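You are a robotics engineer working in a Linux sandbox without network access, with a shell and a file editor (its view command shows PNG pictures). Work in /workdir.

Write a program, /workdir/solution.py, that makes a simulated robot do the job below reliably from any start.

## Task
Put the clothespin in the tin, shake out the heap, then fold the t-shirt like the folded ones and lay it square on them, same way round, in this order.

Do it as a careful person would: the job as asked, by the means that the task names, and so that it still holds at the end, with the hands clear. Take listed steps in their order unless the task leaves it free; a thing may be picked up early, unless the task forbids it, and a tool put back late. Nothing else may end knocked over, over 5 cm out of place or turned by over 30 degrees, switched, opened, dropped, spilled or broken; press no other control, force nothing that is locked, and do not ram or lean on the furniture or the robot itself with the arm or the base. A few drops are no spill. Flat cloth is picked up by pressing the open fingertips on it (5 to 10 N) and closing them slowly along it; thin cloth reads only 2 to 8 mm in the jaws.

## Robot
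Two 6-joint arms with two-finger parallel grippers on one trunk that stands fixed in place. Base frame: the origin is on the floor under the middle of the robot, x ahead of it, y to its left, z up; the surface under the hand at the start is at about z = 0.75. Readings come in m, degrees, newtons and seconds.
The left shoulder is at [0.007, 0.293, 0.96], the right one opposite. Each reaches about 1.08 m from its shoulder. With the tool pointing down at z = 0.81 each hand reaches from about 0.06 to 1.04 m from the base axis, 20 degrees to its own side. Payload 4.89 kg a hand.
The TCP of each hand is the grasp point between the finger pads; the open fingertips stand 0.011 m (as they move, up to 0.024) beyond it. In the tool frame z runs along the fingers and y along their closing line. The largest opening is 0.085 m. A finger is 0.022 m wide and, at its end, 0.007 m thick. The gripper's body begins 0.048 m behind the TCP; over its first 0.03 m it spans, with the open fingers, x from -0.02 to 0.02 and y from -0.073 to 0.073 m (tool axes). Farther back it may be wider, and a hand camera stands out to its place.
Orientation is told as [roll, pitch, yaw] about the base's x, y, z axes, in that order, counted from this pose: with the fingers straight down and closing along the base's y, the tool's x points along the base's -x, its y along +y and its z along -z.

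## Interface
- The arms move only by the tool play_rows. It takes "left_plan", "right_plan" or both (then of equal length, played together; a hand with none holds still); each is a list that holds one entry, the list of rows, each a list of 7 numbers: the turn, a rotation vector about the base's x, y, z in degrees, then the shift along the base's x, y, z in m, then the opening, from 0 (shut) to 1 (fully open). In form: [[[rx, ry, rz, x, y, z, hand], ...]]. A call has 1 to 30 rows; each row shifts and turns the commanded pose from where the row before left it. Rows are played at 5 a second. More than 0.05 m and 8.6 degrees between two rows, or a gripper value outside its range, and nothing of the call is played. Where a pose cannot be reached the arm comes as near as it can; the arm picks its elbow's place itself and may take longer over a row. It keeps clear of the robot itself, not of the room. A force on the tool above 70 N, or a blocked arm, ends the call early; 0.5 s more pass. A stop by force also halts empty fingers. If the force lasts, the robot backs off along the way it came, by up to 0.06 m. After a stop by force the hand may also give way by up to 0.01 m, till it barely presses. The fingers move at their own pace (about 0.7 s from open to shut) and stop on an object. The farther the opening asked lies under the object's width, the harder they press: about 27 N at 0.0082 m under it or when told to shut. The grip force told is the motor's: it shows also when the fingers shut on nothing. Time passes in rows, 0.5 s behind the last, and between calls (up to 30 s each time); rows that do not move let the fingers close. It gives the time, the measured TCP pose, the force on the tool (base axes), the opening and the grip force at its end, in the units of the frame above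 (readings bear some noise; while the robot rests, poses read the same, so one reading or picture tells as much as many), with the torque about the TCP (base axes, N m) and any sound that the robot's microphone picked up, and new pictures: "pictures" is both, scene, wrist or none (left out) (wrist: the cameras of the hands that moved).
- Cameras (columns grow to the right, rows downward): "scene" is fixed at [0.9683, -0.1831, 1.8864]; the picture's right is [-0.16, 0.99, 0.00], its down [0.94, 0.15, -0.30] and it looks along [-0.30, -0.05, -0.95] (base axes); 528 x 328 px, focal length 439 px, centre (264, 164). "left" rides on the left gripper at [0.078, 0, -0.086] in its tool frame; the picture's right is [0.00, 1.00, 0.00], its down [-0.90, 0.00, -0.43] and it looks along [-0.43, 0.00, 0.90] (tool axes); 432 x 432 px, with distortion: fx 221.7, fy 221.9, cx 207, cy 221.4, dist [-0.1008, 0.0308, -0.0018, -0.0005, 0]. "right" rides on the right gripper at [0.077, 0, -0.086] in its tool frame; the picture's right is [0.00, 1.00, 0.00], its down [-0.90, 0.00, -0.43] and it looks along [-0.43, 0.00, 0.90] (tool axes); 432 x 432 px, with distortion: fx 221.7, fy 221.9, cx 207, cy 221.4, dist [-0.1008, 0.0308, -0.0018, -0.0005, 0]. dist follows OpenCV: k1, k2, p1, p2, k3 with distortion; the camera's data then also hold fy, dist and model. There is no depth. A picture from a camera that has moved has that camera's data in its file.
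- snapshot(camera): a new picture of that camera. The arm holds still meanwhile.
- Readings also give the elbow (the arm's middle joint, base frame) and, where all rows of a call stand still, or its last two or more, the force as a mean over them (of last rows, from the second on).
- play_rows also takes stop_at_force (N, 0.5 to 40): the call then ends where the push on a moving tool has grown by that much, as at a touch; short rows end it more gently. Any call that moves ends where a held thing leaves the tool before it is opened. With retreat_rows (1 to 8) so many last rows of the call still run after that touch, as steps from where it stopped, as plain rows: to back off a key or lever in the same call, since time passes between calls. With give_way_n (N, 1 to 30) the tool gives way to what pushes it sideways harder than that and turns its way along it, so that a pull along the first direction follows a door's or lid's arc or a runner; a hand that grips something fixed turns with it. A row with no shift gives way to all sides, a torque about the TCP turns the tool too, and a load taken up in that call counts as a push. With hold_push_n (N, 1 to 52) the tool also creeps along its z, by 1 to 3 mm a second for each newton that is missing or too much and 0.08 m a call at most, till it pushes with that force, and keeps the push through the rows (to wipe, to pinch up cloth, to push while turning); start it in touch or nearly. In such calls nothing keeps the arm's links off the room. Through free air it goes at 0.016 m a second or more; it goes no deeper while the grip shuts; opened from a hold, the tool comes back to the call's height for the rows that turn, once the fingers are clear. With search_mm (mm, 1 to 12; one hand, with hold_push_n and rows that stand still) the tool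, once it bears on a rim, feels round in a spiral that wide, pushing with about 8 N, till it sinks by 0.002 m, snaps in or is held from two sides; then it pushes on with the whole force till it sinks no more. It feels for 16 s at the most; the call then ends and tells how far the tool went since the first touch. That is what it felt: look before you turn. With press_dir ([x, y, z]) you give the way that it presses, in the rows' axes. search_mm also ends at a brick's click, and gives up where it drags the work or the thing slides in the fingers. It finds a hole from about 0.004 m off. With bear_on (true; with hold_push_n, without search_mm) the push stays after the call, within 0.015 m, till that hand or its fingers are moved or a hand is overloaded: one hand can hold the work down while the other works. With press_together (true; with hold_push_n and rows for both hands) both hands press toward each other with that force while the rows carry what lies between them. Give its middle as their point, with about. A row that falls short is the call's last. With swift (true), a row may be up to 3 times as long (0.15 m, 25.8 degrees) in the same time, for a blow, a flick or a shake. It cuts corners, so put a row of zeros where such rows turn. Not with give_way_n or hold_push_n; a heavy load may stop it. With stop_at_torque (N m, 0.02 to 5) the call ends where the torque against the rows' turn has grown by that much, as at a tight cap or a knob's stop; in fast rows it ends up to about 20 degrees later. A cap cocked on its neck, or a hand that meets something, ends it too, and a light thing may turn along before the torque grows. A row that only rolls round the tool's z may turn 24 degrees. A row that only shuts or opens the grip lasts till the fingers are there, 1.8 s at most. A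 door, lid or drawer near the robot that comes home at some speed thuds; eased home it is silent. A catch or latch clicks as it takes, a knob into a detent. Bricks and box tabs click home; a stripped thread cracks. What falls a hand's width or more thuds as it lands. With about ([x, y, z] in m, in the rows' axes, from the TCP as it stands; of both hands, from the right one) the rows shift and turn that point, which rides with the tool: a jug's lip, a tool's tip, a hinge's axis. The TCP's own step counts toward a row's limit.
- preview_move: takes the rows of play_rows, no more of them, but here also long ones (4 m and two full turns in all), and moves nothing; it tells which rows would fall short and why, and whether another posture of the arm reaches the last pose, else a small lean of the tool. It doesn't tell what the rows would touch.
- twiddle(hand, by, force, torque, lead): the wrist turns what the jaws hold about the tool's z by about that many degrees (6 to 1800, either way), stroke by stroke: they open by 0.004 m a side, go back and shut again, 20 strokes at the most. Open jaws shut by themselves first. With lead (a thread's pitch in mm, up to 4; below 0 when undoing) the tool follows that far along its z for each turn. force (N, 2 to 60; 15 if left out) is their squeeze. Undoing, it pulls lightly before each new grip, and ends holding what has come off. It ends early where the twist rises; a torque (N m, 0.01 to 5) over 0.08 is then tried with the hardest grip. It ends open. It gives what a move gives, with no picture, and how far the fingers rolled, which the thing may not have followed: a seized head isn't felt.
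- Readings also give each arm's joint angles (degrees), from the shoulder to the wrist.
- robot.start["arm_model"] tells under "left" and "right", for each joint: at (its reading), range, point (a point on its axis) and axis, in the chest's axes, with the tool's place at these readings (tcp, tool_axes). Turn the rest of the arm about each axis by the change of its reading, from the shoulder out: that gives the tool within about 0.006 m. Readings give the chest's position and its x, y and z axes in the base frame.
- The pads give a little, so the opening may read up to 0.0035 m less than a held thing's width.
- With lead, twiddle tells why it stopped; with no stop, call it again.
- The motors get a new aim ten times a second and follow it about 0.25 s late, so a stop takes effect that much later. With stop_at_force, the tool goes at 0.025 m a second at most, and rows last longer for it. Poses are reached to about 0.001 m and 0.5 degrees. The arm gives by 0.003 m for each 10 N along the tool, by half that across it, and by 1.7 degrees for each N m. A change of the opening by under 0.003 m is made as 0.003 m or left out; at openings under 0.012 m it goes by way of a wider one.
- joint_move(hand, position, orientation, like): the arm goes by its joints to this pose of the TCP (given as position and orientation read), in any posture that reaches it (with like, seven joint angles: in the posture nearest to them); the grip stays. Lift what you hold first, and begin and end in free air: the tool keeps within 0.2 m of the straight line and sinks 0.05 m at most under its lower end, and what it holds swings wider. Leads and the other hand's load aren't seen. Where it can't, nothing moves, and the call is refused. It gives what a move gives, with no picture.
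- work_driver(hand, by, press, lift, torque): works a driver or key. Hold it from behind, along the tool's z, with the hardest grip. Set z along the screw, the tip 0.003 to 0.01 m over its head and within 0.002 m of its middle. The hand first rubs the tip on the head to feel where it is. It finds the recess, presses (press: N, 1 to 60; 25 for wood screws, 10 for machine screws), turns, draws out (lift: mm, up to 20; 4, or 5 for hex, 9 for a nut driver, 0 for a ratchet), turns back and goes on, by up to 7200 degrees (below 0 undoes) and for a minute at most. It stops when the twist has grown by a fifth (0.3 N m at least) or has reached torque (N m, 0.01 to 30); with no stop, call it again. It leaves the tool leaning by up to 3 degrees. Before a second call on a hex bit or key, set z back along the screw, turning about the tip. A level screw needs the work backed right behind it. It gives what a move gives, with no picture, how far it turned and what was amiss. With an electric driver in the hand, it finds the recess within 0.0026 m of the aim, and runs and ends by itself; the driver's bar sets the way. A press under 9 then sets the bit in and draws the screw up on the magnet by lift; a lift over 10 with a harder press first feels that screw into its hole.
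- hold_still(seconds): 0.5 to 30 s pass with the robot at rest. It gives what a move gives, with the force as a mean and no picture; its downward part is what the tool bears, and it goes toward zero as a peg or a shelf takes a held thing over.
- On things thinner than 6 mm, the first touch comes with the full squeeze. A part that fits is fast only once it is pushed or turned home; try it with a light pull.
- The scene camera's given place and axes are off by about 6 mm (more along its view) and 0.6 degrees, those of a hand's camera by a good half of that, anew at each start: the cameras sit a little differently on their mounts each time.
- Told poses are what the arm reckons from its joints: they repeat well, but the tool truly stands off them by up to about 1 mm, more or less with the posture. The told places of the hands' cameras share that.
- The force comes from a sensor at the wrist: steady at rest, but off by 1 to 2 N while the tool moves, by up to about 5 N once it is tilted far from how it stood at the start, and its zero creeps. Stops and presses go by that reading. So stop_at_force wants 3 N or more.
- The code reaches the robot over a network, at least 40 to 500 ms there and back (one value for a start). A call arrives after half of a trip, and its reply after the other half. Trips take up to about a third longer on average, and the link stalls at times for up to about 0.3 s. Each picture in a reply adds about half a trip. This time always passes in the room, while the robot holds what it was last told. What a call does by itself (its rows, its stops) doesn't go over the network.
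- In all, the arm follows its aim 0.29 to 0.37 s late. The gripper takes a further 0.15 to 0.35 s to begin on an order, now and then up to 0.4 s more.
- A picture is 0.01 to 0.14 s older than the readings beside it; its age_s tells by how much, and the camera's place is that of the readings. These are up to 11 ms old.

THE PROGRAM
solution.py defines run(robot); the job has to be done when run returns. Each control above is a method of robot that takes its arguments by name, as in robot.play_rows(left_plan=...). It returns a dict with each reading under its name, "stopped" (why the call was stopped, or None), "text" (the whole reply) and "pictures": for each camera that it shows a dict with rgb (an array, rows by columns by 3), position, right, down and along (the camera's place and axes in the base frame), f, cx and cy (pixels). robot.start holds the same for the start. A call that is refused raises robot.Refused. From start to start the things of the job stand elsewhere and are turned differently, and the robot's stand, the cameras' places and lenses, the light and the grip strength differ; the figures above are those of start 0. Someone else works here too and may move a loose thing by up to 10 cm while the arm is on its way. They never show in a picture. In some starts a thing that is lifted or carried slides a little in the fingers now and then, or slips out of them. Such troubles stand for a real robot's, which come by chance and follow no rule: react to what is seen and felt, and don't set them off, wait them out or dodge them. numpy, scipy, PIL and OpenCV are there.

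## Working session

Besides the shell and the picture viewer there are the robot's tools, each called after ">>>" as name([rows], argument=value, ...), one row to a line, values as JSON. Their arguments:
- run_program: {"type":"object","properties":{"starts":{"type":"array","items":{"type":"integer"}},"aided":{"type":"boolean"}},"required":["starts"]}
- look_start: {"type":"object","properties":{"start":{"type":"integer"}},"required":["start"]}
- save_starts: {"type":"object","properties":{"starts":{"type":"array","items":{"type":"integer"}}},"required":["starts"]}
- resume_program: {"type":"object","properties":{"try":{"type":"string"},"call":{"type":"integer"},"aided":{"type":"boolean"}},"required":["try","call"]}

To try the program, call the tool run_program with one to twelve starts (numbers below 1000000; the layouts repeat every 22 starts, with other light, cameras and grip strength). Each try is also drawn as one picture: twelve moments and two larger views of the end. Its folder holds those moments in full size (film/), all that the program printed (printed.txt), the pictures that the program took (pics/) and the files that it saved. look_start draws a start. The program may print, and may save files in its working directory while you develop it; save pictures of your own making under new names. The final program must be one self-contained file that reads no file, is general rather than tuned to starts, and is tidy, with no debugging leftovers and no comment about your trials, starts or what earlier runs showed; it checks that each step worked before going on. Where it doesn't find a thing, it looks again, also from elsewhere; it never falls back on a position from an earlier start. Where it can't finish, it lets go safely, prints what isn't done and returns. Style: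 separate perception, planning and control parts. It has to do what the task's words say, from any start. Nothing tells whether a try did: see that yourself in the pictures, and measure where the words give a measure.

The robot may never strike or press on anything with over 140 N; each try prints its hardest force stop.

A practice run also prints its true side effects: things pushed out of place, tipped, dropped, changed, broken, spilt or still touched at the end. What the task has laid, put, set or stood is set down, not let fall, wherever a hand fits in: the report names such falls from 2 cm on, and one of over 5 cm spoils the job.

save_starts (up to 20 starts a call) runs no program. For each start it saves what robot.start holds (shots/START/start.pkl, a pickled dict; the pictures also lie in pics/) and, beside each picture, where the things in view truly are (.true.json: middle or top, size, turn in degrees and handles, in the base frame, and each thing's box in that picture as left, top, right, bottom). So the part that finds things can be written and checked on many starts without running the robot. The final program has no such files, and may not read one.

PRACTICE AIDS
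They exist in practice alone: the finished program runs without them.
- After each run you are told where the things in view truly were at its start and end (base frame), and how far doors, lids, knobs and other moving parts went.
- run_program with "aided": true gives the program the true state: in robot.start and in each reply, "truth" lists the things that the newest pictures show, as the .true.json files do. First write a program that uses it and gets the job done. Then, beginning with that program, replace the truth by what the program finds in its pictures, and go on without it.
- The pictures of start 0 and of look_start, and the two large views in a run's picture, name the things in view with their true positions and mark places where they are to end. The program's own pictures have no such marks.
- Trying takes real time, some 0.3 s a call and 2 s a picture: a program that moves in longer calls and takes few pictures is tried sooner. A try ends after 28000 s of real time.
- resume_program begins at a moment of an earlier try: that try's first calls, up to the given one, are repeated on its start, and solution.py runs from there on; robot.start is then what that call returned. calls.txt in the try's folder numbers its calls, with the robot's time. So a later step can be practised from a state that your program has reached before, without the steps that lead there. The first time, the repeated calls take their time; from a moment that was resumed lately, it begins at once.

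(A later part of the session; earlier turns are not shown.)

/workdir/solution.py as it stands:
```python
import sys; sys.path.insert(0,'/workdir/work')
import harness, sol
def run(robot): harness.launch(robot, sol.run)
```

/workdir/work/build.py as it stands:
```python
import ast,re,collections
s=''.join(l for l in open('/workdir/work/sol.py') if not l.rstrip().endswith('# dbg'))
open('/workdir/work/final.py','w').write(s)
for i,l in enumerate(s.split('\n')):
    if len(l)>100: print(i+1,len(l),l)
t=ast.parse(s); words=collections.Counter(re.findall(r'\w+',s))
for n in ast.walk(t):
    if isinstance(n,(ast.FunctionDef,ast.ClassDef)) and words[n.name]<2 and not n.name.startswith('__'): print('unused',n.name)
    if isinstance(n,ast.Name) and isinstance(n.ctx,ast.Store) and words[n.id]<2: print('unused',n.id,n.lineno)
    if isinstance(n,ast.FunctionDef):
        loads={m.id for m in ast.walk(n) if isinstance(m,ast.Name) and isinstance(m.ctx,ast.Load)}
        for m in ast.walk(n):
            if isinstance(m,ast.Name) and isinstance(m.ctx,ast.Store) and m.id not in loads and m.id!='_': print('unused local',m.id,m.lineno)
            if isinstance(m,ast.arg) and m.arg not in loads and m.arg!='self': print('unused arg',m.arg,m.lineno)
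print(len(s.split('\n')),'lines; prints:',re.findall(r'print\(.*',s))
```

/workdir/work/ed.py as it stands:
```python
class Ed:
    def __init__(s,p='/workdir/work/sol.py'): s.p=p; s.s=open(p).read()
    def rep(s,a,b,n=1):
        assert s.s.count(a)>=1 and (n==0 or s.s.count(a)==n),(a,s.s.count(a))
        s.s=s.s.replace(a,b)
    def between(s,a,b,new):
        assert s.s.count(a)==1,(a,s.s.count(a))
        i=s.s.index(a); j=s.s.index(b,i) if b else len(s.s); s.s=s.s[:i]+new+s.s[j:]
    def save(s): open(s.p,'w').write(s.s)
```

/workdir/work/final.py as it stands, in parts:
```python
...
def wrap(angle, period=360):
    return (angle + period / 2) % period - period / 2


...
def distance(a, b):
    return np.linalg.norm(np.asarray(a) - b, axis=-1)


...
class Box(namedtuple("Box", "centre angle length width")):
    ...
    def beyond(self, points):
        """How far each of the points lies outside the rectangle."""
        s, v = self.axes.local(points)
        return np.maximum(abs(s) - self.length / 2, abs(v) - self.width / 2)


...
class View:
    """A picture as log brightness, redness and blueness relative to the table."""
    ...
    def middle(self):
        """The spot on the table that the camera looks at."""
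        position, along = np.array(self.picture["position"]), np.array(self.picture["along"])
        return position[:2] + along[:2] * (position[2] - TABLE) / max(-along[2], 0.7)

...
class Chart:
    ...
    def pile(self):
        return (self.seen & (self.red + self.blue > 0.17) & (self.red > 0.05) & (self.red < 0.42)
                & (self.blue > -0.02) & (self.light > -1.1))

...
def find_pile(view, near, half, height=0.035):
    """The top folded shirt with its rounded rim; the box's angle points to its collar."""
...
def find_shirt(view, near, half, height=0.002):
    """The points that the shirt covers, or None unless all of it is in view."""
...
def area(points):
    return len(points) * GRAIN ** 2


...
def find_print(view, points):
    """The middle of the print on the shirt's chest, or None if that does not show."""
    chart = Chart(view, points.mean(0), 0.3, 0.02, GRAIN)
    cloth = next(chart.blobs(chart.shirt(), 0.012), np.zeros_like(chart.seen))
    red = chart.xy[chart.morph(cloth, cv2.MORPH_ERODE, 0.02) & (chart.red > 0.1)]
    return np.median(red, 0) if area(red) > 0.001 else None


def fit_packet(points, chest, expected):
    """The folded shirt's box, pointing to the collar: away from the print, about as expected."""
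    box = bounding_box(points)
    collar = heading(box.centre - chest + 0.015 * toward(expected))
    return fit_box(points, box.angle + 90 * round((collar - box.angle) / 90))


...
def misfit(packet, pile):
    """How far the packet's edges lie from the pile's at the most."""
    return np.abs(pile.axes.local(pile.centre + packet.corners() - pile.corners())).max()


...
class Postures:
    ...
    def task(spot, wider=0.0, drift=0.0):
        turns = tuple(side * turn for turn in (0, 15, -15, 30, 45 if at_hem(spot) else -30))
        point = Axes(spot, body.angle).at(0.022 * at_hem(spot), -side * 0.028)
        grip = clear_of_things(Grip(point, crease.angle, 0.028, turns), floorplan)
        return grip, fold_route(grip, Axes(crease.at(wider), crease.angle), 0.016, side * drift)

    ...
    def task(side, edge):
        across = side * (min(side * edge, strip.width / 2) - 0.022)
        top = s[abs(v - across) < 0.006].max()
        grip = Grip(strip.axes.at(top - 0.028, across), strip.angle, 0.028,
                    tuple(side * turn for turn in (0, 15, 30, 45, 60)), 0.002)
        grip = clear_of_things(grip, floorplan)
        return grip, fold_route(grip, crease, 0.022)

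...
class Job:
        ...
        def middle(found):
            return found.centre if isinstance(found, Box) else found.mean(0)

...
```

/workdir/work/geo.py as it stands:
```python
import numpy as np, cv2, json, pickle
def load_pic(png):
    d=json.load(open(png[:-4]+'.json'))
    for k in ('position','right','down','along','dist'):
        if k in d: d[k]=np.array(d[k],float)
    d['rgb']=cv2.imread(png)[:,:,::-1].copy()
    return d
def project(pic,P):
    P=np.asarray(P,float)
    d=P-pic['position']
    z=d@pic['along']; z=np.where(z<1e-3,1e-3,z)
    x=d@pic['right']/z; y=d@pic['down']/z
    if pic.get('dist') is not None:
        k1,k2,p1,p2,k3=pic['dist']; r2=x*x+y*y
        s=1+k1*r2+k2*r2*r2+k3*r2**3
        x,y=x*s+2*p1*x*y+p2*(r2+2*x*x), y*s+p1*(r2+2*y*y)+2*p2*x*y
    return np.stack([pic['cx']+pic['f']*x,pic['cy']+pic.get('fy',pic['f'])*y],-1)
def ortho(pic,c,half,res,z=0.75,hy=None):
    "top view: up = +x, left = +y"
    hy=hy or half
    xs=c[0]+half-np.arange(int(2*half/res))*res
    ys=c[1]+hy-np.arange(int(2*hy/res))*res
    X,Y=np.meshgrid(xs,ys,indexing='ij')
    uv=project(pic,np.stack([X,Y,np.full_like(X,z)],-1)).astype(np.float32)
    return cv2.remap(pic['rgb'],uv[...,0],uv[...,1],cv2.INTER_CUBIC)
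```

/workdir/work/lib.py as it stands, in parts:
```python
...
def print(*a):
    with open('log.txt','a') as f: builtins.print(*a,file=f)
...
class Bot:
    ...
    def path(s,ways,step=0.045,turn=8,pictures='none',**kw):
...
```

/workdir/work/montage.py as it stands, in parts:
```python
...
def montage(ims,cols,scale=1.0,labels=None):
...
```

```bash
cd /workdir && cat > work/e1.py <<'E'
import sys,re; sys.path.insert(0,'/workdir/work')
from ed import Ed
e=Ed()
e.rep("self.pile.length + 0.009","self.pile.length + 0.012")
e.rep("half_width = self.pile.width / 2 - 0.004","half_width = self.pile.width / 2 - 0.003")
e.rep("task(cuff, 0.005, 0.018)","task(cuff, 0.004, 0.018)")
e.rep("task(corner, -0.004)","task(corner, -0.005)")
e.save()
E
python3 work/e1.py; python3 work/build.py; cp work/final.py solution.py; cp work/final.py work/final_1.py; cat > work/judge.py <<'E'
"judge.py run: measures the last packet against the pile as last seen, from the run's pictures"
import sys,glob,re; sys.path.insert(0,'/workdir/work')
from geo import *; from montage import montage; from sol import *
ims=[];lab=[]
for a in sys.argv[1:]:
  for d in sorted(glob.glob('/workdir/runs/'+a+'*')):
    fs=sorted(glob.glob(d+'/pics/*.png'))[::-1]; pile=None; packs=[]
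    for f in fs[:14]:
        p=load_pic(f)
        if abs(p['position'][2]-1.14)>0.05: continue
        v=View(p,0.085); b=find_pile(v,v.middle(),0.42)
        if b is not None and distance(b.centre,v.middle())<0.1: pile=b; break
        pts=find_shirt(v,v.middle(),0.42,0.059)
        if pts is not None: packs.append((p,v,pts))
    out=d.split('/')[-1]+' %d calls '%len(open(d+'/calls.txt').readlines())
    if packs and pile is not None:
        for p,v,pts in (packs[-1],packs[0])[:len(packs)]:
            ch=find_print(v,pts)
            if ch is None: out+=' no print'; continue
            k=fit_packet(pts,ch,pile.angle)
            out+='| %.3f x %.3f fill %.3f out %.3f turn %.1f '%(k.length,k.width,area(pts)/k.length/k.width,np.percentile(k.beyond(pts),99.9),wrap(k.angle-pile.angle))
            if p is packs[-1][0]: out+='misfit %.3f pile %.3f x %.3f '%(misfit(k,pile),pile.length,pile.width)
        c=pts.mean(0)
    else: p=load_pic(fs[0]); c=View(p,0.085).middle()
    print(out,open(d+'/printed.txt').read()[:200].strip())
    im=ortho(p,c,0.15,0.001,0.80)[:,:,::-1].copy(); im=np.clip(im*(215/np.percentile(im,95)),0,255).astype(np.uint8)
    ims.append(cv2.resize(im,(240,240),interpolation=cv2.INTER_AREA)); lab.append(d.split('start')[-1])
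cv2.imwrite('/workdir/work/o.png',montage(ims,min(6,len(ims)),1,lab))
E
python3 work/judge.py 063
```

```text
unused run
1649 lines; prints: ['print(view, points):', 'print(view, points) is not None', 'print(view, points)', 'print(f"Not done: {name} ({trouble}).")', 'print(f"Not done: {shirt}.")']
063_start308 166 calls  
063_start309 205 calls  
063_start310 166 calls  
063_start313 158 calls  
063_start325 172 calls  
063_start326 171 calls  
063_start328 177 calls  
063_start329 153 calls  
```

>>> run_program(starts=[311,312,314,315,316,317,318,319,320,321,322,323])

```text
start 311: the program ran to its end; ended at 720 s after 548 calls; force stops 0; side effects: none; picture: runs/064_start311/film.png
truly, at the start (base frame, m): clothespin middle [0.339, -0.027, 0.758], turned -178.0 degrees; peg tin top [0.568, -0.342, 0.754], turned -79.0 degrees; blue t-shirt middle [0.319, 0.332, 0.782], its own corners (two of the hem, then the upper outer ends) [[0.346, 0.257, 0.751], [0.318, 0.325, 0.751], [0.4, 0.407, 0.751], [0.261, 0.258, 0.751]], the middle of its top edge [0.317, 0.419, 0.755], 21% lying open; sponge middle [0.52, 0.45, 0.766]; paper offcut middle [0.651, 0.433, 0.75], its own corners [[0.631, 0.44, 0.75], [0.647, 0.403, 0.75], [0.65, 0.402, 0.75], [0.67, 0.458, 0.75]], 100% lying open; pencil middle [0.6, 0.36, 0.754], turned -2.0 degrees; paper square middle [0.72, 0.16, 0.751], its own corners [[0.667, 0.206, 0.75], [0.674, 0.107, 0.751], [0.773, 0.113, 0.75], [0.766, 0.213, 0.751]], 100% lying open; rose stem middle [0.63, 0.305, 0.752], turned 2.0 degrees; glue gun switch middle [0.92, 0.45, 0.903], slid to 0.0 (shut 0.0, open 0.009); paper offcut middle [0.757, 0.412, 0.75], its own corners [[0.727, 0.401, 0.75], [0.729, 0.398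, 0.75], [0.77, 0.396, 0.75], [0.773, 0.439, 0.75]], 100% lying open; hot glue stick middle [0.92, 0.504, 0.878], slid to 0.0 (shut 0.0, open 0.07); paper calyx middle [0.86, -0.04, 0.766], its own corners [[0.838, -0.019, 0.75], [0.834, -0.054, 0.75], [0.865, -0.07, 0.75], [0.873, -0.013, 0.75]], 100% lying open; glue dish middle [0.86, 0.045, 0.768], turned -90.0 degrees; rose stem middle [0.63, 0.27, 0.752], turned 0.0 degrees; wide three-petal cone middle [0.732, -0.304, 0.768], its own corners [[0.697, -0.27, 0.766], [0.704, -0.343, 0.759], [0.723, -0.343, 0.78], [0.758, -0.298, 0.753]], 49% lying open; tin middle [0.568, -0.342, 0.767], turned -79.0 degrees
truly, at the end (base frame, m): clothespin middle [0.568, -0.339, 0.762], turned 101.0 degrees; peg tin top [0.568, -0.342, 0.754], turned -79.0 degrees; blue t-shirt middle [0.487, 0.094, 0.764], its own corners (two of the hem, then the upper outer ends) [[0.541, 0.155, 0.762], [0.564, 0.034, 0.762], [0.459, 0.025, 0.768], [0.536, 0.065, 0.755]], the middle of its top edge [0.605, 0.109, 0.769], 31% lying open; sponge middle [0.52, 0.45, 0.766]; tin middle [0.568, -0.342, 0.767], turned -79.0 degrees; pencil middle [0.6, 0.36, 0.754], turned -2.0 degrees; folded t-shirt middle [0.352, -0.366, 0.781], turned -80.0 degrees; paper offcut middle [0.651, 0.433, 0.75], its own corners [[0.631, 0.44, 0.75], [0.647, 0.403, 0.75], [0.65, 0.402, 0.75], [0.67, 0.458, 0.75]], 100% lying open; rose stem middle [0.63, 0.305, 0.752], turned 2.0 degrees; folded t-shirt middle [0.355, -0.36, 0.76], turned -81.0 degrees; rose stem middle [0.63, 0.27, 0.752], turned 0.0 degrees; narrow three-petal cone middle [0.729, -0.386, 0.777], its own corners [[0.703, -0.357, 0.752], [0.717, -0.424, 0.752], [0.754, -0.414, 0.752], [0.759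, -0.359, 0.751]], 67% lying open; wide three-petal cone middle [0.732, -0.304, 0.768], its own corners [[0.697, -0.27, 0.766], [0.704, -0.343, 0.759], [0.723, -0.343, 0.78], [0.758, -0.298, 0.753]], 49% lying open; paper offcut middle [0.757, 0.412, 0.75], its own corners [[0.727, 0.401, 0.75], [0.729, 0.398, 0.75], [0.77, 0.396, 0.75], [0.773, 0.439, 0.75]], 100% lying open; paper square middle [0.49, 0.145, 0.75], its own corners [[0.421, 0.162, 0.75], [0.472, 0.076, 0.75], [0.558, 0.128, 0.75], [0.507, 0.214, 0.751]], 100% lying open; wide two-petal cone middle [0.796, -0.436, 0.761], its own corners [[0.766, -0.428, 0.773], [0.786, -0.463, 0.751], [0.797, -0.47, 0.765], [0.814, -0.421, 0.754]], 47% lying open
truly, parts that move: glue gun switch slides from 0 (shut) to 9 (open) mm: 0 at the start, 0 to 0 on the way, 0 at the end; hot glue stick slides from 0 (shut) to 70 (open) mm: 0 at the start, 0 to 0 on the way, 0 at the end; glue nozzle turns from 0 (shut) to 120 (open) degrees: 120 at the start, 120 to 120 on the way, 120 at the end; glue gun trigger slides from 0 (shut) to 12 (open) mm: -0 at the start, -0 to -0 on the way, -0 at the end
Not done: shaking out, folding and stacking the t-shirt (there is no place where both hands reach the shirt and the pile).

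start 312: the program ran to its end; ended at 297 s after 183 calls; force stops 0; side effects: none; picture: runs/064_start312/film.png
truly, at the start (base frame, m): clothespin middle [0.363, 0.117, 0.758], turned 118.0 degrees; peg tin top [0.554, -0.137, 0.754], turned -88.0 degrees; blue t-shirt middle [0.297, 0.602, 0.782], its own corners (two of the hem, then the upper outer ends) [[0.306, 0.524, 0.751], [0.293, 0.595, 0.751], [0.392, 0.657, 0.751], [0.223, 0.543, 0.751]], the middle of its top edge [0.315, 0.687, 0.755], 21% lying open; sponge middle [0.52, 0.65, 0.766]; tin middle [0.554, -0.137, 0.767], turned -88.0 degrees; pencil middle [0.6, 0.56, 0.754], turned -2.0 degrees; rose stem middle [0.63, 0.505, 0.752], turned 2.0 degrees; rose stem middle [0.63, 0.47, 0.752], turned 0.0 degrees; paper offcut middle [0.651, 0.633, 0.75], its own corners [[0.631, 0.64, 0.75], [0.647, 0.603, 0.75], [0.65, 0.602, 0.75], [0.67, 0.658, 0.75]], 100% lying open; folded t-shirt middle [0.349, -0.218, 0.781], turned -94.0 degrees; wide three-petal cone middle [0.732, -0.104, 0.768], its own corners [[0.697, -0.07, 0.766], [0.705, -0.143, 0.759], [0.723, -0.143, 0.78], [0.758, -0.098, 0.753]], 49% lying open; folded t-shirt middle [0.347, -0.231, 0.76], turned -97.0 degrees; narrow three-petal cone middle [0.729, -0.186, 0.777], its own corners [[0.703, -0.157, 0.752], [0.717, -0.224, 0.752], [0.754, -0.214, 0.752], [0.76, -0.159, 0.751]], 67% lying open; flattened three-petal cone middle [0.809, -0.014, 0.762], its own corners [[0.801, 0.007, 0.751], [0.774, -0.042, 0.75], [0.86, -0.058, 0.755], [0.805, 0.008, 0.753]], 62% lying open; paper offcut middle [0.757, 0.612, 0.75], its own corners [[0.727, 0.601, 0.75], [0.729, 0.598, 0.75], [0.77, 0.596, 0.75], [0.773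, 0.639, 0.75]], 100% lying open
truly, at the end (base frame, m): clothespin middle [0.554, -0.137, 0.762], turned 90.0 degrees; peg tin top [0.554, -0.137, 0.754], turned -88.0 degrees; blue t-shirt middle [0.333, -0.196, 0.803], its own corners (two of the hem, then the upper outer ends) [[0.415, -0.187, 0.795], [0.392, -0.301, 0.797], [0.379, -0.232, 0.797], [0.392, -0.212, 0.797]], the middle of its top edge [0.465, -0.188, 0.784], 33% lying open; glue nozzle middle [0.78, -0.545, 0.919], turned to 120.0 degrees (shut 0.0, open 120.0); rose stem middle [0.63, 0.47, 0.752], turned 0.0 degrees; glue bottle collar middle [0.78, -0.545, 0.9], turned -128.0 degrees; rose stem middle [0.63, 0.505, 0.752], turned 2.0 degrees; pencil middle [0.6, 0.56, 0.754], turned -2.0 degrees; paper square middle [0.72, 0.36, 0.751], its own corners [[0.667, 0.406, 0.75], [0.674, 0.307, 0.751], [0.773, 0.313, 0.75], [0.766, 0.413, 0.751]], 100% lying open; glue bottle middle [0.78, -0.545, 0.827], turned -128.0 degrees; sponge middle [0.52, 0.65, 0.766]; folded t-shirt middle [0.337, -0.203, 0.781], turned -95.0 degrees; tin middle [0.554, -0.137, 0.767], turned -88.0 degrees; folded t-shirt middle [0.336, -0.209, 0.76], turned -96.0 degrees; paper offcut middle [0.651, 0.633, 0.75], its own corners [[0.631, 0.64, 0.75], [0.647, 0.603, 0.75], [0.65, 0.602, 0.75], [0.67, 0.658, 0.75]], 100% lying open; narrow three-petal cone middle [0.729, -0.186, 0.777], its own corners [[0.703, -0.157, 0.752], [0.717, -0.224, 0.752], [0.754, -0.214, 0.752], [0.76, -0.159, 0.751]], 67% lying open
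truly, parts that move: glue nozzle turns from 0 (shut) to 120 (open) degrees: 120 at the start, 120 to 120 on the way, 120 at the end; hot glue stick slides from 0 (shut) to 70 (open) mm: 0 at the start, 0 to 0 on the way, 0 at the end

start 314: the program ran to its end; ended at 292 s after 182 calls; force stops 0; side effects: none; picture: runs/064_start314/film.png
truly, at the start (base frame, m): clothespin middle [0.55, -0.242, 0.758], turned 107.0 degrees; peg tin top [0.755, -0.545, 0.754], turned -92.0 degrees; blue t-shirt middle [0.538, 0.208, 0.782], its own corners (two of the hem, then the upper outer ends) [[0.546, 0.13, 0.751], [0.534, 0.201, 0.751], [0.634, 0.263, 0.751], [0.463, 0.15, 0.751]], the middle of its top edge [0.556, 0.293, 0.755], 21% lying open; folded t-shirt middle [0.557, -0.611, 0.781], turned -83.0 degrees; tin middle [0.755, -0.545, 0.767], turned -92.0 degrees; folded t-shirt middle [0.559, -0.616, 0.76], turned -86.0 degrees; sponge middle [0.72, 0.25, 0.766]; pencil middle [0.8, 0.16, 0.754], turned -2.0 degrees
truly, at the end (base frame, m): clothespin middle [0.753, -0.548, 0.762], turned 90.0 degrees; peg tin top [0.755, -0.545, 0.754], turned -92.0 degrees; blue t-shirt middle [0.544, -0.602, 0.805], its own corners (two of the hem, then the upper outer ends) [[0.623, -0.546, 0.803], [0.615, -0.634, 0.807], [0.567, -0.682, 0.807], [0.55, -0.561, 0.805]], the middle of its top edge [0.663, -0.595, 0.793], 29% lying open; folded t-shirt middle [0.553, -0.598, 0.781], turned -82.0 degrees; folded t-shirt middle [0.556, -0.595, 0.76], turned -84.0 degrees; sponge middle [0.72, 0.25, 0.766]; tin middle [0.755, -0.545, 0.767], turned -92.0 degrees

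start 315: the program ran to its end; ended at 240 s after 152 calls; force stops 0; side effects: none; picture: runs/064_start315/film.png
truly, at the start (base frame, m): clothespin middle [0.558, -0.155, 0.758], turned -164.0 degrees; peg tin top [0.765, -0.46, 0.754], turned -96.0 degrees; blue t-shirt middle [0.519, 0.247, 0.782], its own corners (two of the hem, then the upper outer ends) [[0.545, 0.172, 0.751], [0.518, 0.24, 0.751], [0.601, 0.321, 0.751], [0.46, 0.174, 0.751]], the middle of its top edge [0.519, 0.334, 0.755], 21% lying open; sponge middle [0.72, 0.35, 0.766]; folded t-shirt middle [0.561, -0.478, 0.781], turned -86.0 degrees; pencil middle [0.8, 0.26, 0.754], turned -2.0 degrees; tin middle [0.765, -0.46, 0.767], turned -96.0 degrees; folded t-shirt middle [0.563, -0.484, 0.76], turned -89.0 degrees; rose stem middle [0.83, 0.205, 0.752], turned 2.0 degrees; rose stem middle [0.83, 0.17, 0.752], turned 0.0 degrees
truly, at the end (base frame, m): clothespin middle [0.765, -0.456, 0.762], turned -96.0 degrees; peg tin top [0.765, -0.46, 0.754], turned -96.0 degrees; blue t-shirt middle [0.55, -0.478, 0.807], its own corners (two of the hem, then the upper outer ends) [[0.615, -0.441, 0.8], [0.607, -0.513, 0.806], [0.565, -0.524, 0.801], [0.567, -0.471, 0.801]], the middle of its top edge [0.673, -0.454, 0.793], 30% lying open; folded t-shirt middle [0.561, -0.478, 0.781], turned -86.0 degrees; folded t-shirt middle [0.563, -0.484, 0.76], turned -89.0 degrees; sponge middle [0.72, 0.35, 0.766]; tin middle [0.765, -0.46, 0.767], turned -96.0 degrees; pencil middle [0.8, 0.26, 0.754], turned -2.0 degrees

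start 316: the program ran to its end; ended at 310 s after 166 calls; force stops 0; side effects: none; picture: runs/064_start316/film.png
truly, at the start (base frame, m): clothespin middle [0.524, -0.11, 0.758], turned 43.0 degrees; peg tin top [0.754, -0.453, 0.754], turned -90.0 degrees; blue t-shirt middle [0.508, 0.245, 0.782], its own corners (two of the hem, then the upper outer ends) [[0.511, 0.166, 0.751], [0.504, 0.238, 0.751], [0.607, 0.293, 0.751], [0.43, 0.191, 0.751]], the middle of its top edge [0.532, 0.328, 0.755], 21% lying open; sponge middle [0.72, 0.35, 0.766]; pencil middle [0.8, 0.26, 0.754], turned -2.0 degrees; paper offcut middle [0.851, 0.333, 0.75], its own corners [[0.831, 0.34, 0.75], [0.847, 0.303, 0.75], [0.85, 0.302, 0.75], [0.87, 0.358, 0.75]], 100% lying open; tin middle [0.754, -0.453, 0.767], turned -90.0 degrees; rose stem middle [0.83, 0.205, 0.752], turned 2.0 degrees; rose stem middle [0.83, 0.17, 0.752], turned 0.0 degrees; folded t-shirt middle [0.552, -0.513, 0.781], turned -83.0 degrees; folded t-shirt middle [0.554, -0.517, 0.76], turned -85.0 degrees; wide three-petal cone middle [0.932, -0.404, 0.768], its own corners [[0.897, -0.37, 0.766], [0.904, -0.443, 0.759], [0.923, -0.443, 0.78], [0.958, -0.398, 0.753]], 49% lying open; paper offcut middle [0.956, 0.312, 0.75], its own corners [[0.927, 0.301, 0.75], [0.929, 0.298, 0.75], [0.97, 0.296, 0.75], [0.973, 0.339, 0.75]], 100% lying open
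truly, at the end (base frame, m): clothespin middle [0.752, -0.451, 0.762], turned 90.0 degrees; peg tin top [0.754, -0.453, 0.754], turned -90.0 degrees; blue t-shirt middle [0.537, -0.5, 0.804], its own corners (two of the hem, then the upper outer ends) [[0.606, -0.436, 0.804], [0.611, -0.527, 0.803], [0.569, -0.563, 0.8], [0.574, -0.466, 0.797]], the middle of its top edge [0.658, -0.5, 0.793], 31% lying open; folded t-shirt middle [0.542, -0.497, 0.781], turned -83.0 degrees; folded t-shirt middle [0.544, -0.498, 0.76], turned -85.0 degrees; tin middle [0.754, -0.453, 0.767], turned -90.0 degrees

start 317: the program ran to its end; ended at 286 s after 166 calls; force stops 0; side effects: none; picture: runs/064_start317/film.png
truly, at the start (base frame, m): clothespin middle [0.488, 0.305, 0.758], turned 102.0 degrees; peg tin top [0.711, 0.053, 0.754], turned -91.0 degrees; blue t-shirt middle [0.479, 0.763, 0.782], its own corners (two of the hem, then the upper outer ends) [[0.478, 0.683, 0.751], [0.475, 0.756, 0.751], [0.581, 0.805, 0.751], [0.399, 0.713, 0.751]], the middle of its top edge [0.507, 0.845, 0.755], 20% lying open; folded t-shirt middle [0.506, -0.065, 0.781], turned -85.0 degrees; folded t-shirt middle [0.508, -0.071, 0.76], turned -87.0 degrees; tin middle [0.711, 0.053, 0.767], turned -91.0 degrees; wide three-petal cone middle [0.882, 0.046, 0.768], its own corners [[0.847, 0.08, 0.766], [0.855, 0.007, 0.759], [0.873, 0.007, 0.78], [0.908, 0.052, 0.753]], 49% lying open; narrow three-petal cone middle [0.879, -0.036, 0.777], its own corners [[0.853, -0.007, 0.752], [0.867, -0.074, 0.752], [0.904, -0.064, 0.752], [0.91, -0.009, 0.751]], 67% lying open
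truly, at the end (base frame, m): clothespin middle [0.716, 0.051, 0.762], turned 89.0 degrees; peg tin top [0.711, 0.053, 0.754], turned -91.0 degrees; blue t-shirt middle [0.494, -0.059, 0.804], its own corners (two of the hem, then the upper outer ends) [[0.559, -0.006, 0.798], [0.552, -0.096, 0.797], [0.521, -0.116, 0.8], [0.537, -0.025, 0.801]], the middle of its top edge [0.627, -0.059, 0.79], 33% lying open; folded t-shirt middle [0.506, -0.065, 0.781], turned -85.0 degrees; folded t-shirt middle [0.508, -0.071, 0.76], turned -87.0 degrees

start 318: the program ran to its end; ended at 262 s after 166 calls; force stops 0; side effects: none; picture: runs/064_start318/film.png
truly, at the start (base frame, m): clothespin middle [0.725, -0.177, 0.758], turned 77.0 degrees; peg tin top [0.908, -0.502, 0.754], turned -90.0 degrees; blue t-shirt middle [0.669, 0.162, 0.782], its own corners (two of the hem, then the upper outer ends) [[0.691, 0.085, 0.751], [0.667, 0.154, 0.751], [0.755, 0.231, 0.751], [0.606, 0.092, 0.751]], the middle of its top edge [0.674, 0.248, 0.755], 21% lying open; sponge middle [0.87, 0.3, 0.766]
truly, at the end (base frame, m): clothespin middle [0.907, -0.507, 0.762], turned 90.0 degrees; peg tin top [0.908, -0.502, 0.754], turned -90.0 degrees; blue t-shirt middle [0.674, -0.532, 0.807], its own corners (two of the hem, then the upper outer ends) [[0.737, -0.5, 0.802], [0.732, -0.554, 0.8], [0.691, -0.6, 0.804], [0.7, -0.504, 0.804]], the middle of its top edge [0.797, -0.546, 0.793], 29% lying open; folded t-shirt middle [0.684, -0.525, 0.781], turned -91.0 degrees; folded t-shirt middle [0.684, -0.53, 0.76], turned -92.0 degrees

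start 319: the program ran to its end; ended at 282 s after 183 calls; force stops 0; side effects: none; picture: runs/064_start319/film.png
truly, at the start (base frame, m): clothespin middle [0.766, -0.137, 0.758], turned -111.0 degrees; peg tin top [0.962, -0.431, 0.754], turned -93.0 degrees; blue t-shirt middle [0.713, 0.232, 0.782], its own corners (two of the hem, then the upper outer ends) [[0.738, 0.157, 0.751], [0.711, 0.225, 0.751], [0.796, 0.305, 0.751], [0.653, 0.16, 0.751]], the middle of its top edge [0.714, 0.319, 0.755], 21% lying open; folded t-shirt middle [0.748, -0.482, 0.781], turned -85.0 degrees; folded t-shirt middle [0.75, -0.488, 0.76], turned -88.0 degrees; sponge middle [0.92, 0.35, 0.766]
truly, at the end (base frame, m): clothespin middle [0.962, -0.432, 0.762], turned -93.0 degrees; peg tin top [0.962, -0.431, 0.754], turned -93.0 degrees; blue t-shirt middle [0.731, -0.472, 0.806], its own corners (two of the hem, then the upper outer ends) [[0.796, -0.45, 0.8], [0.796, -0.499, 0.8], [0.74, -0.53, 0.811], [0.741, -0.415, 0.809]], the middle of its top edge [0.85, -0.478, 0.794], 30% lying open; folded t-shirt middle [0.74, -0.466, 0.781], turned -86.0 degrees; folded t-shirt middle [0.742, -0.466, 0.76], turned -87.0 degrees
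truly, parts that move: glue gun trigger slides from 0 (shut) to 12 (open) mm: -0 at the start, -0 to -0 on the way, -0 at the end

start 320: the program ran to its end; ended at 286 s after 169 calls; force stops 0; side effects: none; picture: runs/064_start320/film.png
truly, at the start (base frame, m): clothespin middle [0.508, -0.189, 0.758], turned 140.0 degrees; peg tin top [0.711, -0.501, 0.754], turned -93.0 degrees; blue t-shirt middle [0.457, 0.254, 0.782], its own corners (two of the hem, then the upper outer ends) [[0.448, 0.176, 0.751], [0.453, 0.248, 0.751], [0.563, 0.286, 0.751], [0.372, 0.214, 0.751]], the middle of its top edge [0.494, 0.333, 0.755], 21% lying open; sponge middle [0.67, 0.3, 0.766]; pencil middle [0.75, 0.21, 0.754], turned -2.0 degrees; tin middle [0.711, -0.501, 0.767], turned -93.0 degrees; rose stem middle [0.78, 0.12, 0.752], turned 0.0 degrees; rose stem middle [0.78, 0.155, 0.752], turned 2.0 degrees; folded t-shirt middle [0.506, -0.544, 0.781], turned -87.0 degrees; folded t-shirt middle [0.507, -0.551, 0.76], turned -89.0 degrees; paper offcut middle [0.801, 0.283, 0.75], its own corners [[0.781, 0.29, 0.75], [0.797, 0.253, 0.75], [0.8, 0.252, 0.75], [0.82, 0.308, 0.75]], 100% lying open; wide three-petal cone middle [0.882, -0.454, 0.768], its own corners [[0.847, -0.42, 0.766], [0.854, -0.493, 0.759], [0.873, -0.493, 0.78], [0.907, -0.448, 0.753]], 49% lying open; narrow three-petal cone middle [0.879, -0.536, 0.777], its own corners [[0.853, -0.507, 0.752], [0.867, -0.574, 0.752], [0.904, -0.564, 0.752], [0.909, -0.509, 0.751]], 67% lying open; paper square middle [0.87, 0.01, 0.751], its own corners [[0.817, 0.056, 0.75], [0.824, -0.043, 0.751], [0.923, -0.037, 0.75], [0.916, 0.063, 0.751]], 100% lying open
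truly, at the end (base frame, m): clothespin middle [0.713, -0.505, 0.762], turned 88.0 degrees; peg tin top [0.711, -0.501, 0.754], turned -93.0 degrees; blue t-shirt middle [0.489, -0.537, 0.806], its own corners (two of the hem, then the upper outer ends) [[0.578, -0.483, 0.799], [0.565, -0.57, 0.798], [0.503, -0.582, 0.811], [0.491, -0.521, 0.8]], the middle of its top edge [0.607, -0.531, 0.793], 29% lying open; folded t-shirt middle [0.499, -0.533, 0.781], turned -88.0 degrees; folded t-shirt middle [0.5, -0.536, 0.76], turned -89.0 degrees; sponge middle [0.67, 0.3, 0.766]; tin middle [0.711, -0.501, 0.767], turned -93.0 degrees; pencil middle [0.75, 0.21, 0.754], turned -2.0 degrees; paper offcut middle [0.801, 0.283, 0.75], its own corners [[0.781, 0.29, 0.75], [0.797, 0.253, 0.75], [0.8, 0.252, 0.75], [0.82, 0.308, 0.75]], 100% lying open

start 321: the program ran to its end; ended at 313 s after 188 calls; force stops 0; side effects: none; picture: runs/064_start321/film.png
truly, at the start (base frame, m): clothespin middle [0.629, -0.221, 0.758], turned -104.0 degrees; peg tin top [0.815, -0.473, 0.754], turned -81.0 degrees; blue t-shirt middle [0.592, 0.205, 0.782], its own corners (two of the hem, then the upper outer ends) [[0.595, 0.126, 0.751], [0.588, 0.198, 0.751], [0.691, 0.252, 0.751], [0.514, 0.152, 0.751]], the middle of its top edge [0.616, 0.288, 0.755], 21% lying open; sponge middle [0.77, 0.3, 0.766]; pencil middle [0.85, 0.21, 0.754], turned -2.0 degrees
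truly, at the end (base frame, m): clothespin middle [0.814, -0.476, 0.762], turned -81.0 degrees; peg tin top [0.815, -0.473, 0.754], turned -81.0 degrees; blue t-shirt middle [0.582, -0.553, 0.805], its own corners (two of the hem, then the upper outer ends) [[0.643, -0.506, 0.803], [0.641, -0.605, 0.808], [0.617, -0.608, 0.808], [0.589, -0.491, 0.807]], the middle of its top edge [0.709, -0.539, 0.789], 32% lying open; folded t-shirt middle [0.594, -0.552, 0.76], turned -85.0 degrees; sponge middle [0.77, 0.3, 0.766]; tin middle [0.815, -0.473, 0.767], turned -81.0 degrees
truly, parts that move: glue gun trigger slides from 0 (shut) to 12 (open) mm: -0 at the start, -0 to -0 on the way, -0 at the end

start 322: the program ran to its end; ended at 403 s after 210 calls; force stops 0; side effects: none; picture: runs/064_start322/film.png
truly, at the start (base frame, m): clothespin middle [0.43, -0.148, 0.758], turned -93.0 degrees; peg tin top [0.658, -0.435, 0.754], turned -87.0 degrees; blue t-shirt middle [0.4, 0.307, 0.782], its own corners (two of the hem, then the upper outer ends) [[0.41, 0.229, 0.751], [0.396, 0.3, 0.751], [0.494, 0.364, 0.751], [0.327, 0.247, 0.751]], the middle of its top edge [0.416, 0.392, 0.755], 21% lying open; sponge middle [0.62, 0.35, 0.766]; pencil middle [0.7, 0.26, 0.754], turned -2.0 degrees; rose stem middle [0.73, 0.17, 0.752], turned 0.0 degrees; rose stem middle [0.73, 0.205, 0.752], turned 2.0 degrees; paper offcut middle [0.751, 0.333, 0.75], its own corners [[0.731, 0.34, 0.75], [0.747, 0.303, 0.75], [0.75, 0.302, 0.75], [0.77, 0.358, 0.75]], 100% lying open; tin middle [0.658, -0.435, 0.767], turned -87.0 degrees; folded t-shirt middle [0.454, -0.475, 0.781], turned -87.0 degrees; paper square middle [0.82, 0.06, 0.751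], its own corners [[0.767, 0.106, 0.75], [0.774, 0.007, 0.751], [0.873, 0.013, 0.75], [0.866, 0.113, 0.751]], 100% lying open; folded t-shirt middle [0.455, -0.482, 0.76], turned -90.0 degrees; paper offcut middle [0.856, 0.312, 0.75], its own corners [[0.827, 0.301, 0.75], [0.829, 0.298, 0.75], [0.87, 0.296, 0.75], [0.873, 0.339, 0.75]], 100% lying open; wide three-petal cone middle [0.832, -0.404, 0.768], its own corners [[0.797, -0.37, 0.766], [0.804, -0.443, 0.759], [0.823, -0.443, 0.78], [0.858, -0.398, 0.753]], 49% lying open
truly, at the end (base frame, m): clothespin middle [0.66, -0.438, 0.762], turned -87.0 degrees; peg tin top [0.658, -0.435, 0.754], turned -87.0 degrees; blue t-shirt middle [0.432, -0.47, 0.806], its own corners (two of the hem, then the upper outer ends) [[0.496, -0.428, 0.797], [0.5, -0.504, 0.803], [0.447, -0.486, 0.81], [0.449, -0.423, 0.8]], the middle of its top edge [0.554, -0.451, 0.792], 29% lying open; folded t-shirt middle [0.44, -0.469, 0.781], turned -82.0 degrees; folded t-shirt middle [0.445, -0.453, 0.76], turned -77.0 degrees; sponge middle [0.62, 0.35, 0.766]; tin middle [0.658, -0.435, 0.767], turned -87.0 degrees; pencil middle [0.7, 0.26, 0.754], turned -2.0 degrees; paper offcut middle [0.751, 0.333, 0.75], its own corners [[0.731, 0.34, 0.75], [0.747, 0.303, 0.75], [0.75, 0.302, 0.75], [0.77, 0.358, 0.75]], 100% lying open; wide three-petal cone middle [0.832, -0.404, 0.768], its own corners [[0.797, -0.37, 0.766], [0.804, -0.443, 0.759], [0.823, -0.443, 0.78], [0.858, -0.398, 0.753]], 49% lying open; rose stem middle [0.73, 0.205, 0.752], turned 2.0 degrees; narrow three-petal cone middle [0.829, -0.486, 0.777], its own corners [[0.803, -0.457, 0.752], [0.817, -0.524, 0.752], [0.854, -0.514, 0.752], [0.859, -0.459,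 0.751]], 67% lying open; rose stem middle [0.73, 0.17, 0.752], turned 0.0 degrees

start 323: the program ran to its end; ended at 253 s after 155 calls; force stops 0; side effects: none; picture: runs/064_start323/film.png
truly, at the start (base frame, m): clothespin middle [0.627, -0.093, 0.758], turned 98.0 degrees; peg tin top [0.814, -0.408, 0.754], turned -85.0 degrees; blue t-shirt middle [0.558, 0.277, 0.782], its own corners (two of the hem, then the upper outer ends) [[0.56, 0.198, 0.751], [0.554, 0.27, 0.751], [0.658, 0.324, 0.751], [0.479, 0.225, 0.751]], the middle of its top edge [0.583, 0.36, 0.755], 21% lying open; sponge middle [0.77, 0.4, 0.766]; folded t-shirt middle [0.601, -0.344, 0.781], turned -82.0 degrees; folded t-shirt middle [0.603, -0.348, 0.76], turned -84.0 degrees; pencil middle [0.85, 0.31, 0.754], turned -2.0 degrees; paper offcut middle [0.901, 0.383, 0.75], its own corners [[0.881, 0.39, 0.75], [0.897, 0.353, 0.75], [0.9, 0.352, 0.75], [0.92, 0.408, 0.75]], 100% lying open; rose stem middle [0.88, 0.255, 0.752], turned 2.0 degrees; tin middle [0.814, -0.408, 0.767], turned -85.0 degrees; rose stem middle [0.88, 0.22, 0.752], turned 0.0 degrees
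truly, at the end (base frame, m): clothespin middle [0.813, -0.416, 0.762], turned 95.0 degrees; peg tin top [0.814, -0.408, 0.754], turned -85.0 degrees; blue t-shirt middle [0.599, -0.349, 0.806], its own corners (two of the hem, then the upper outer ends) [[0.648, -0.312, 0.8], [0.665, -0.374, 0.796], [0.638, -0.408, 0.81], [0.642, -0.307, 0.811]], the middle of its top edge [0.718, -0.333, 0.788], 30% lying open; folded t-shirt middle [0.601, -0.344, 0.781], turned -82.0 degrees; folded t-shirt middle [0.603, -0.348, 0.76], turned -84.0 degrees; sponge middle [0.77, 0.4, 0.766]; tin middle [0.814, -0.408, 0.767], turned -85.0 degrees
```

```bash
cd /workdir && python3 work/judge.py 064
```

```text
064_start311 548 calls  Not done: shaking out, folding and stacking the t-shirt (there is no place where both hands reach the shirt and the pile).
064_start312 183 calls  
064_start314 182 calls  
064_start315 152 calls  
064_start316 166 calls  
064_start317 166 calls  
064_start318 166 calls  
064_start319 183 calls  
064_start320 169 calls  
064_start321 188 calls  
064_start322 210 calls  
064_start323 155 calls  
```

View /workdir/work/o.png

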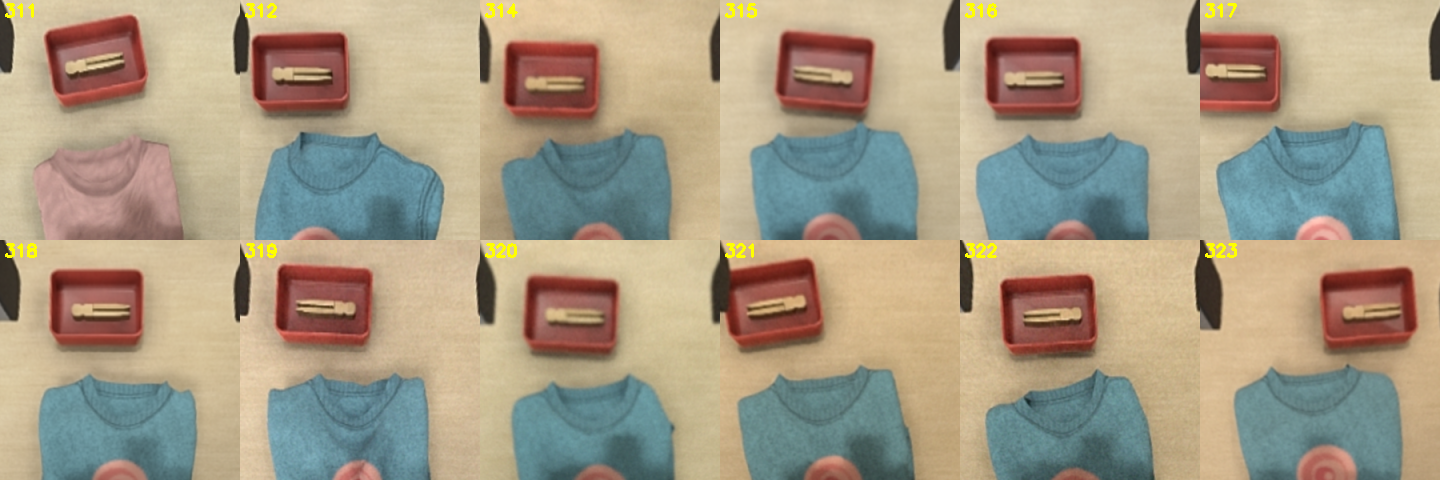

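```bash
cd /workdir; cat work/judge.py; echo ------; cat work/ends.py; ls runs | tail -15
```

```text
"judge.py run: measures the last packet against the pile as last seen, from the run's pictures"
import sys,glob,re; sys.path.insert(0,'/workdir/work')
from geo import *; from montage import montage; from sol import *
ims=[];lab=[]
for a in sys.argv[1:]:
  for d in sorted(glob.glob('/workdir/runs/'+a+'*')):
    fs=sorted(glob.glob(d+'/pics/*.png'))[::-1]; pile=None; packs=[]
    for f in fs[:14]:
        p=load_pic(f)
        if abs(p['position'][2]-1.14)>0.05: continue
        v=View(p,0.085); b=find_pile(v,v.middle(),0.42)
        if b is not None and distance(b.centre,v.middle())<0.1: pile=b; break
        pts=find_shirt(v,v.middle(),0.42,0.059)
        if pts is not None: packs.append((p,v,pts))
    out=d.split('/')[-1]+' %d calls '%len(open(d+'/calls.txt').readlines())
    if packs and pile is not None:
        for p,v,pts in (packs[-1],packs[0])[:len(packs)]:
            ch=find_print(v,pts)
            if ch is None: out+=' no print'; continue
            k=fit_packet(pts,ch,pile.angle)
            out+='| %.3f x %.3f fill %.3f out %.3f turn %.1f '%(k.length,k.width,area(pts)/k.length/k.width,np.percentile(k.beyond(pts),99.9),wrap(k.angle-pile.angle))
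            if p is packs[-1][0]: out+='misfit %.3f pile %.3f x %.3f '%(misfit(k,pile),pile.length,pile.width)
        c=pts.mean(0)
    else: p=load_pic(fs[0]); c=View(p,0.085).middle()
    print(out,open(d+'/printed.txt').read()[:200].strip())
    im=ortho(p,c,0.15,0.001,0.80)[:,:,::-1].copy(); im=np.clip(im*(215/np.percentile(im,95)),0,255).astype(np.uint8)
    ims.append(cv2.resize(im,(240,240),interpolation=cv2.INTER_AREA)); lab.append(d.split('start')[-1])
cv2.imwrite('/workdir/work/o.png',montage(ims,min(6,len(ims)),1,lab))
------
"ends.py run: last hand-camera view of the pile from above, per start"
import sys,glob,re; sys.path.insert(0,'/workdir/work')
from geo import *; from montage import montage; import sol
ims=[];lab=[]
for a in sys.argv[1:]:
  for d in sorted(glob.glob('/workdir/runs/'+a+'*')):
    for f in sorted(glob.glob(d+'/pics/*.png'))[::-1][:3]:
        p=load_pic(f); v=sol.View(p,0.085); pts=sol.find_shirt(v,v.middle(),0.42,0.059)
        if pts is not None: break
    c=pts.mean(0) if pts is not None else v.middle()
    im=ortho(p,c,0.16,0.001,0.80)[:,:,::-1].copy(); im=np.clip(im*(215/np.percentile(im,95)),0,255).astype(np.uint8)
    ims.append(im); lab.append(d.split('start')[-1])
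cv2.imwrite('/workdir/work/o.png',montage(ims,min(4,len(ims)),1,lab))
063_start326
063_start328
063_start329
064_start311
064_start312
064_start314
064_start315
064_start316
064_start317
064_start318
064_start319
064_start320
064_start321
064_start322
064_start323
```

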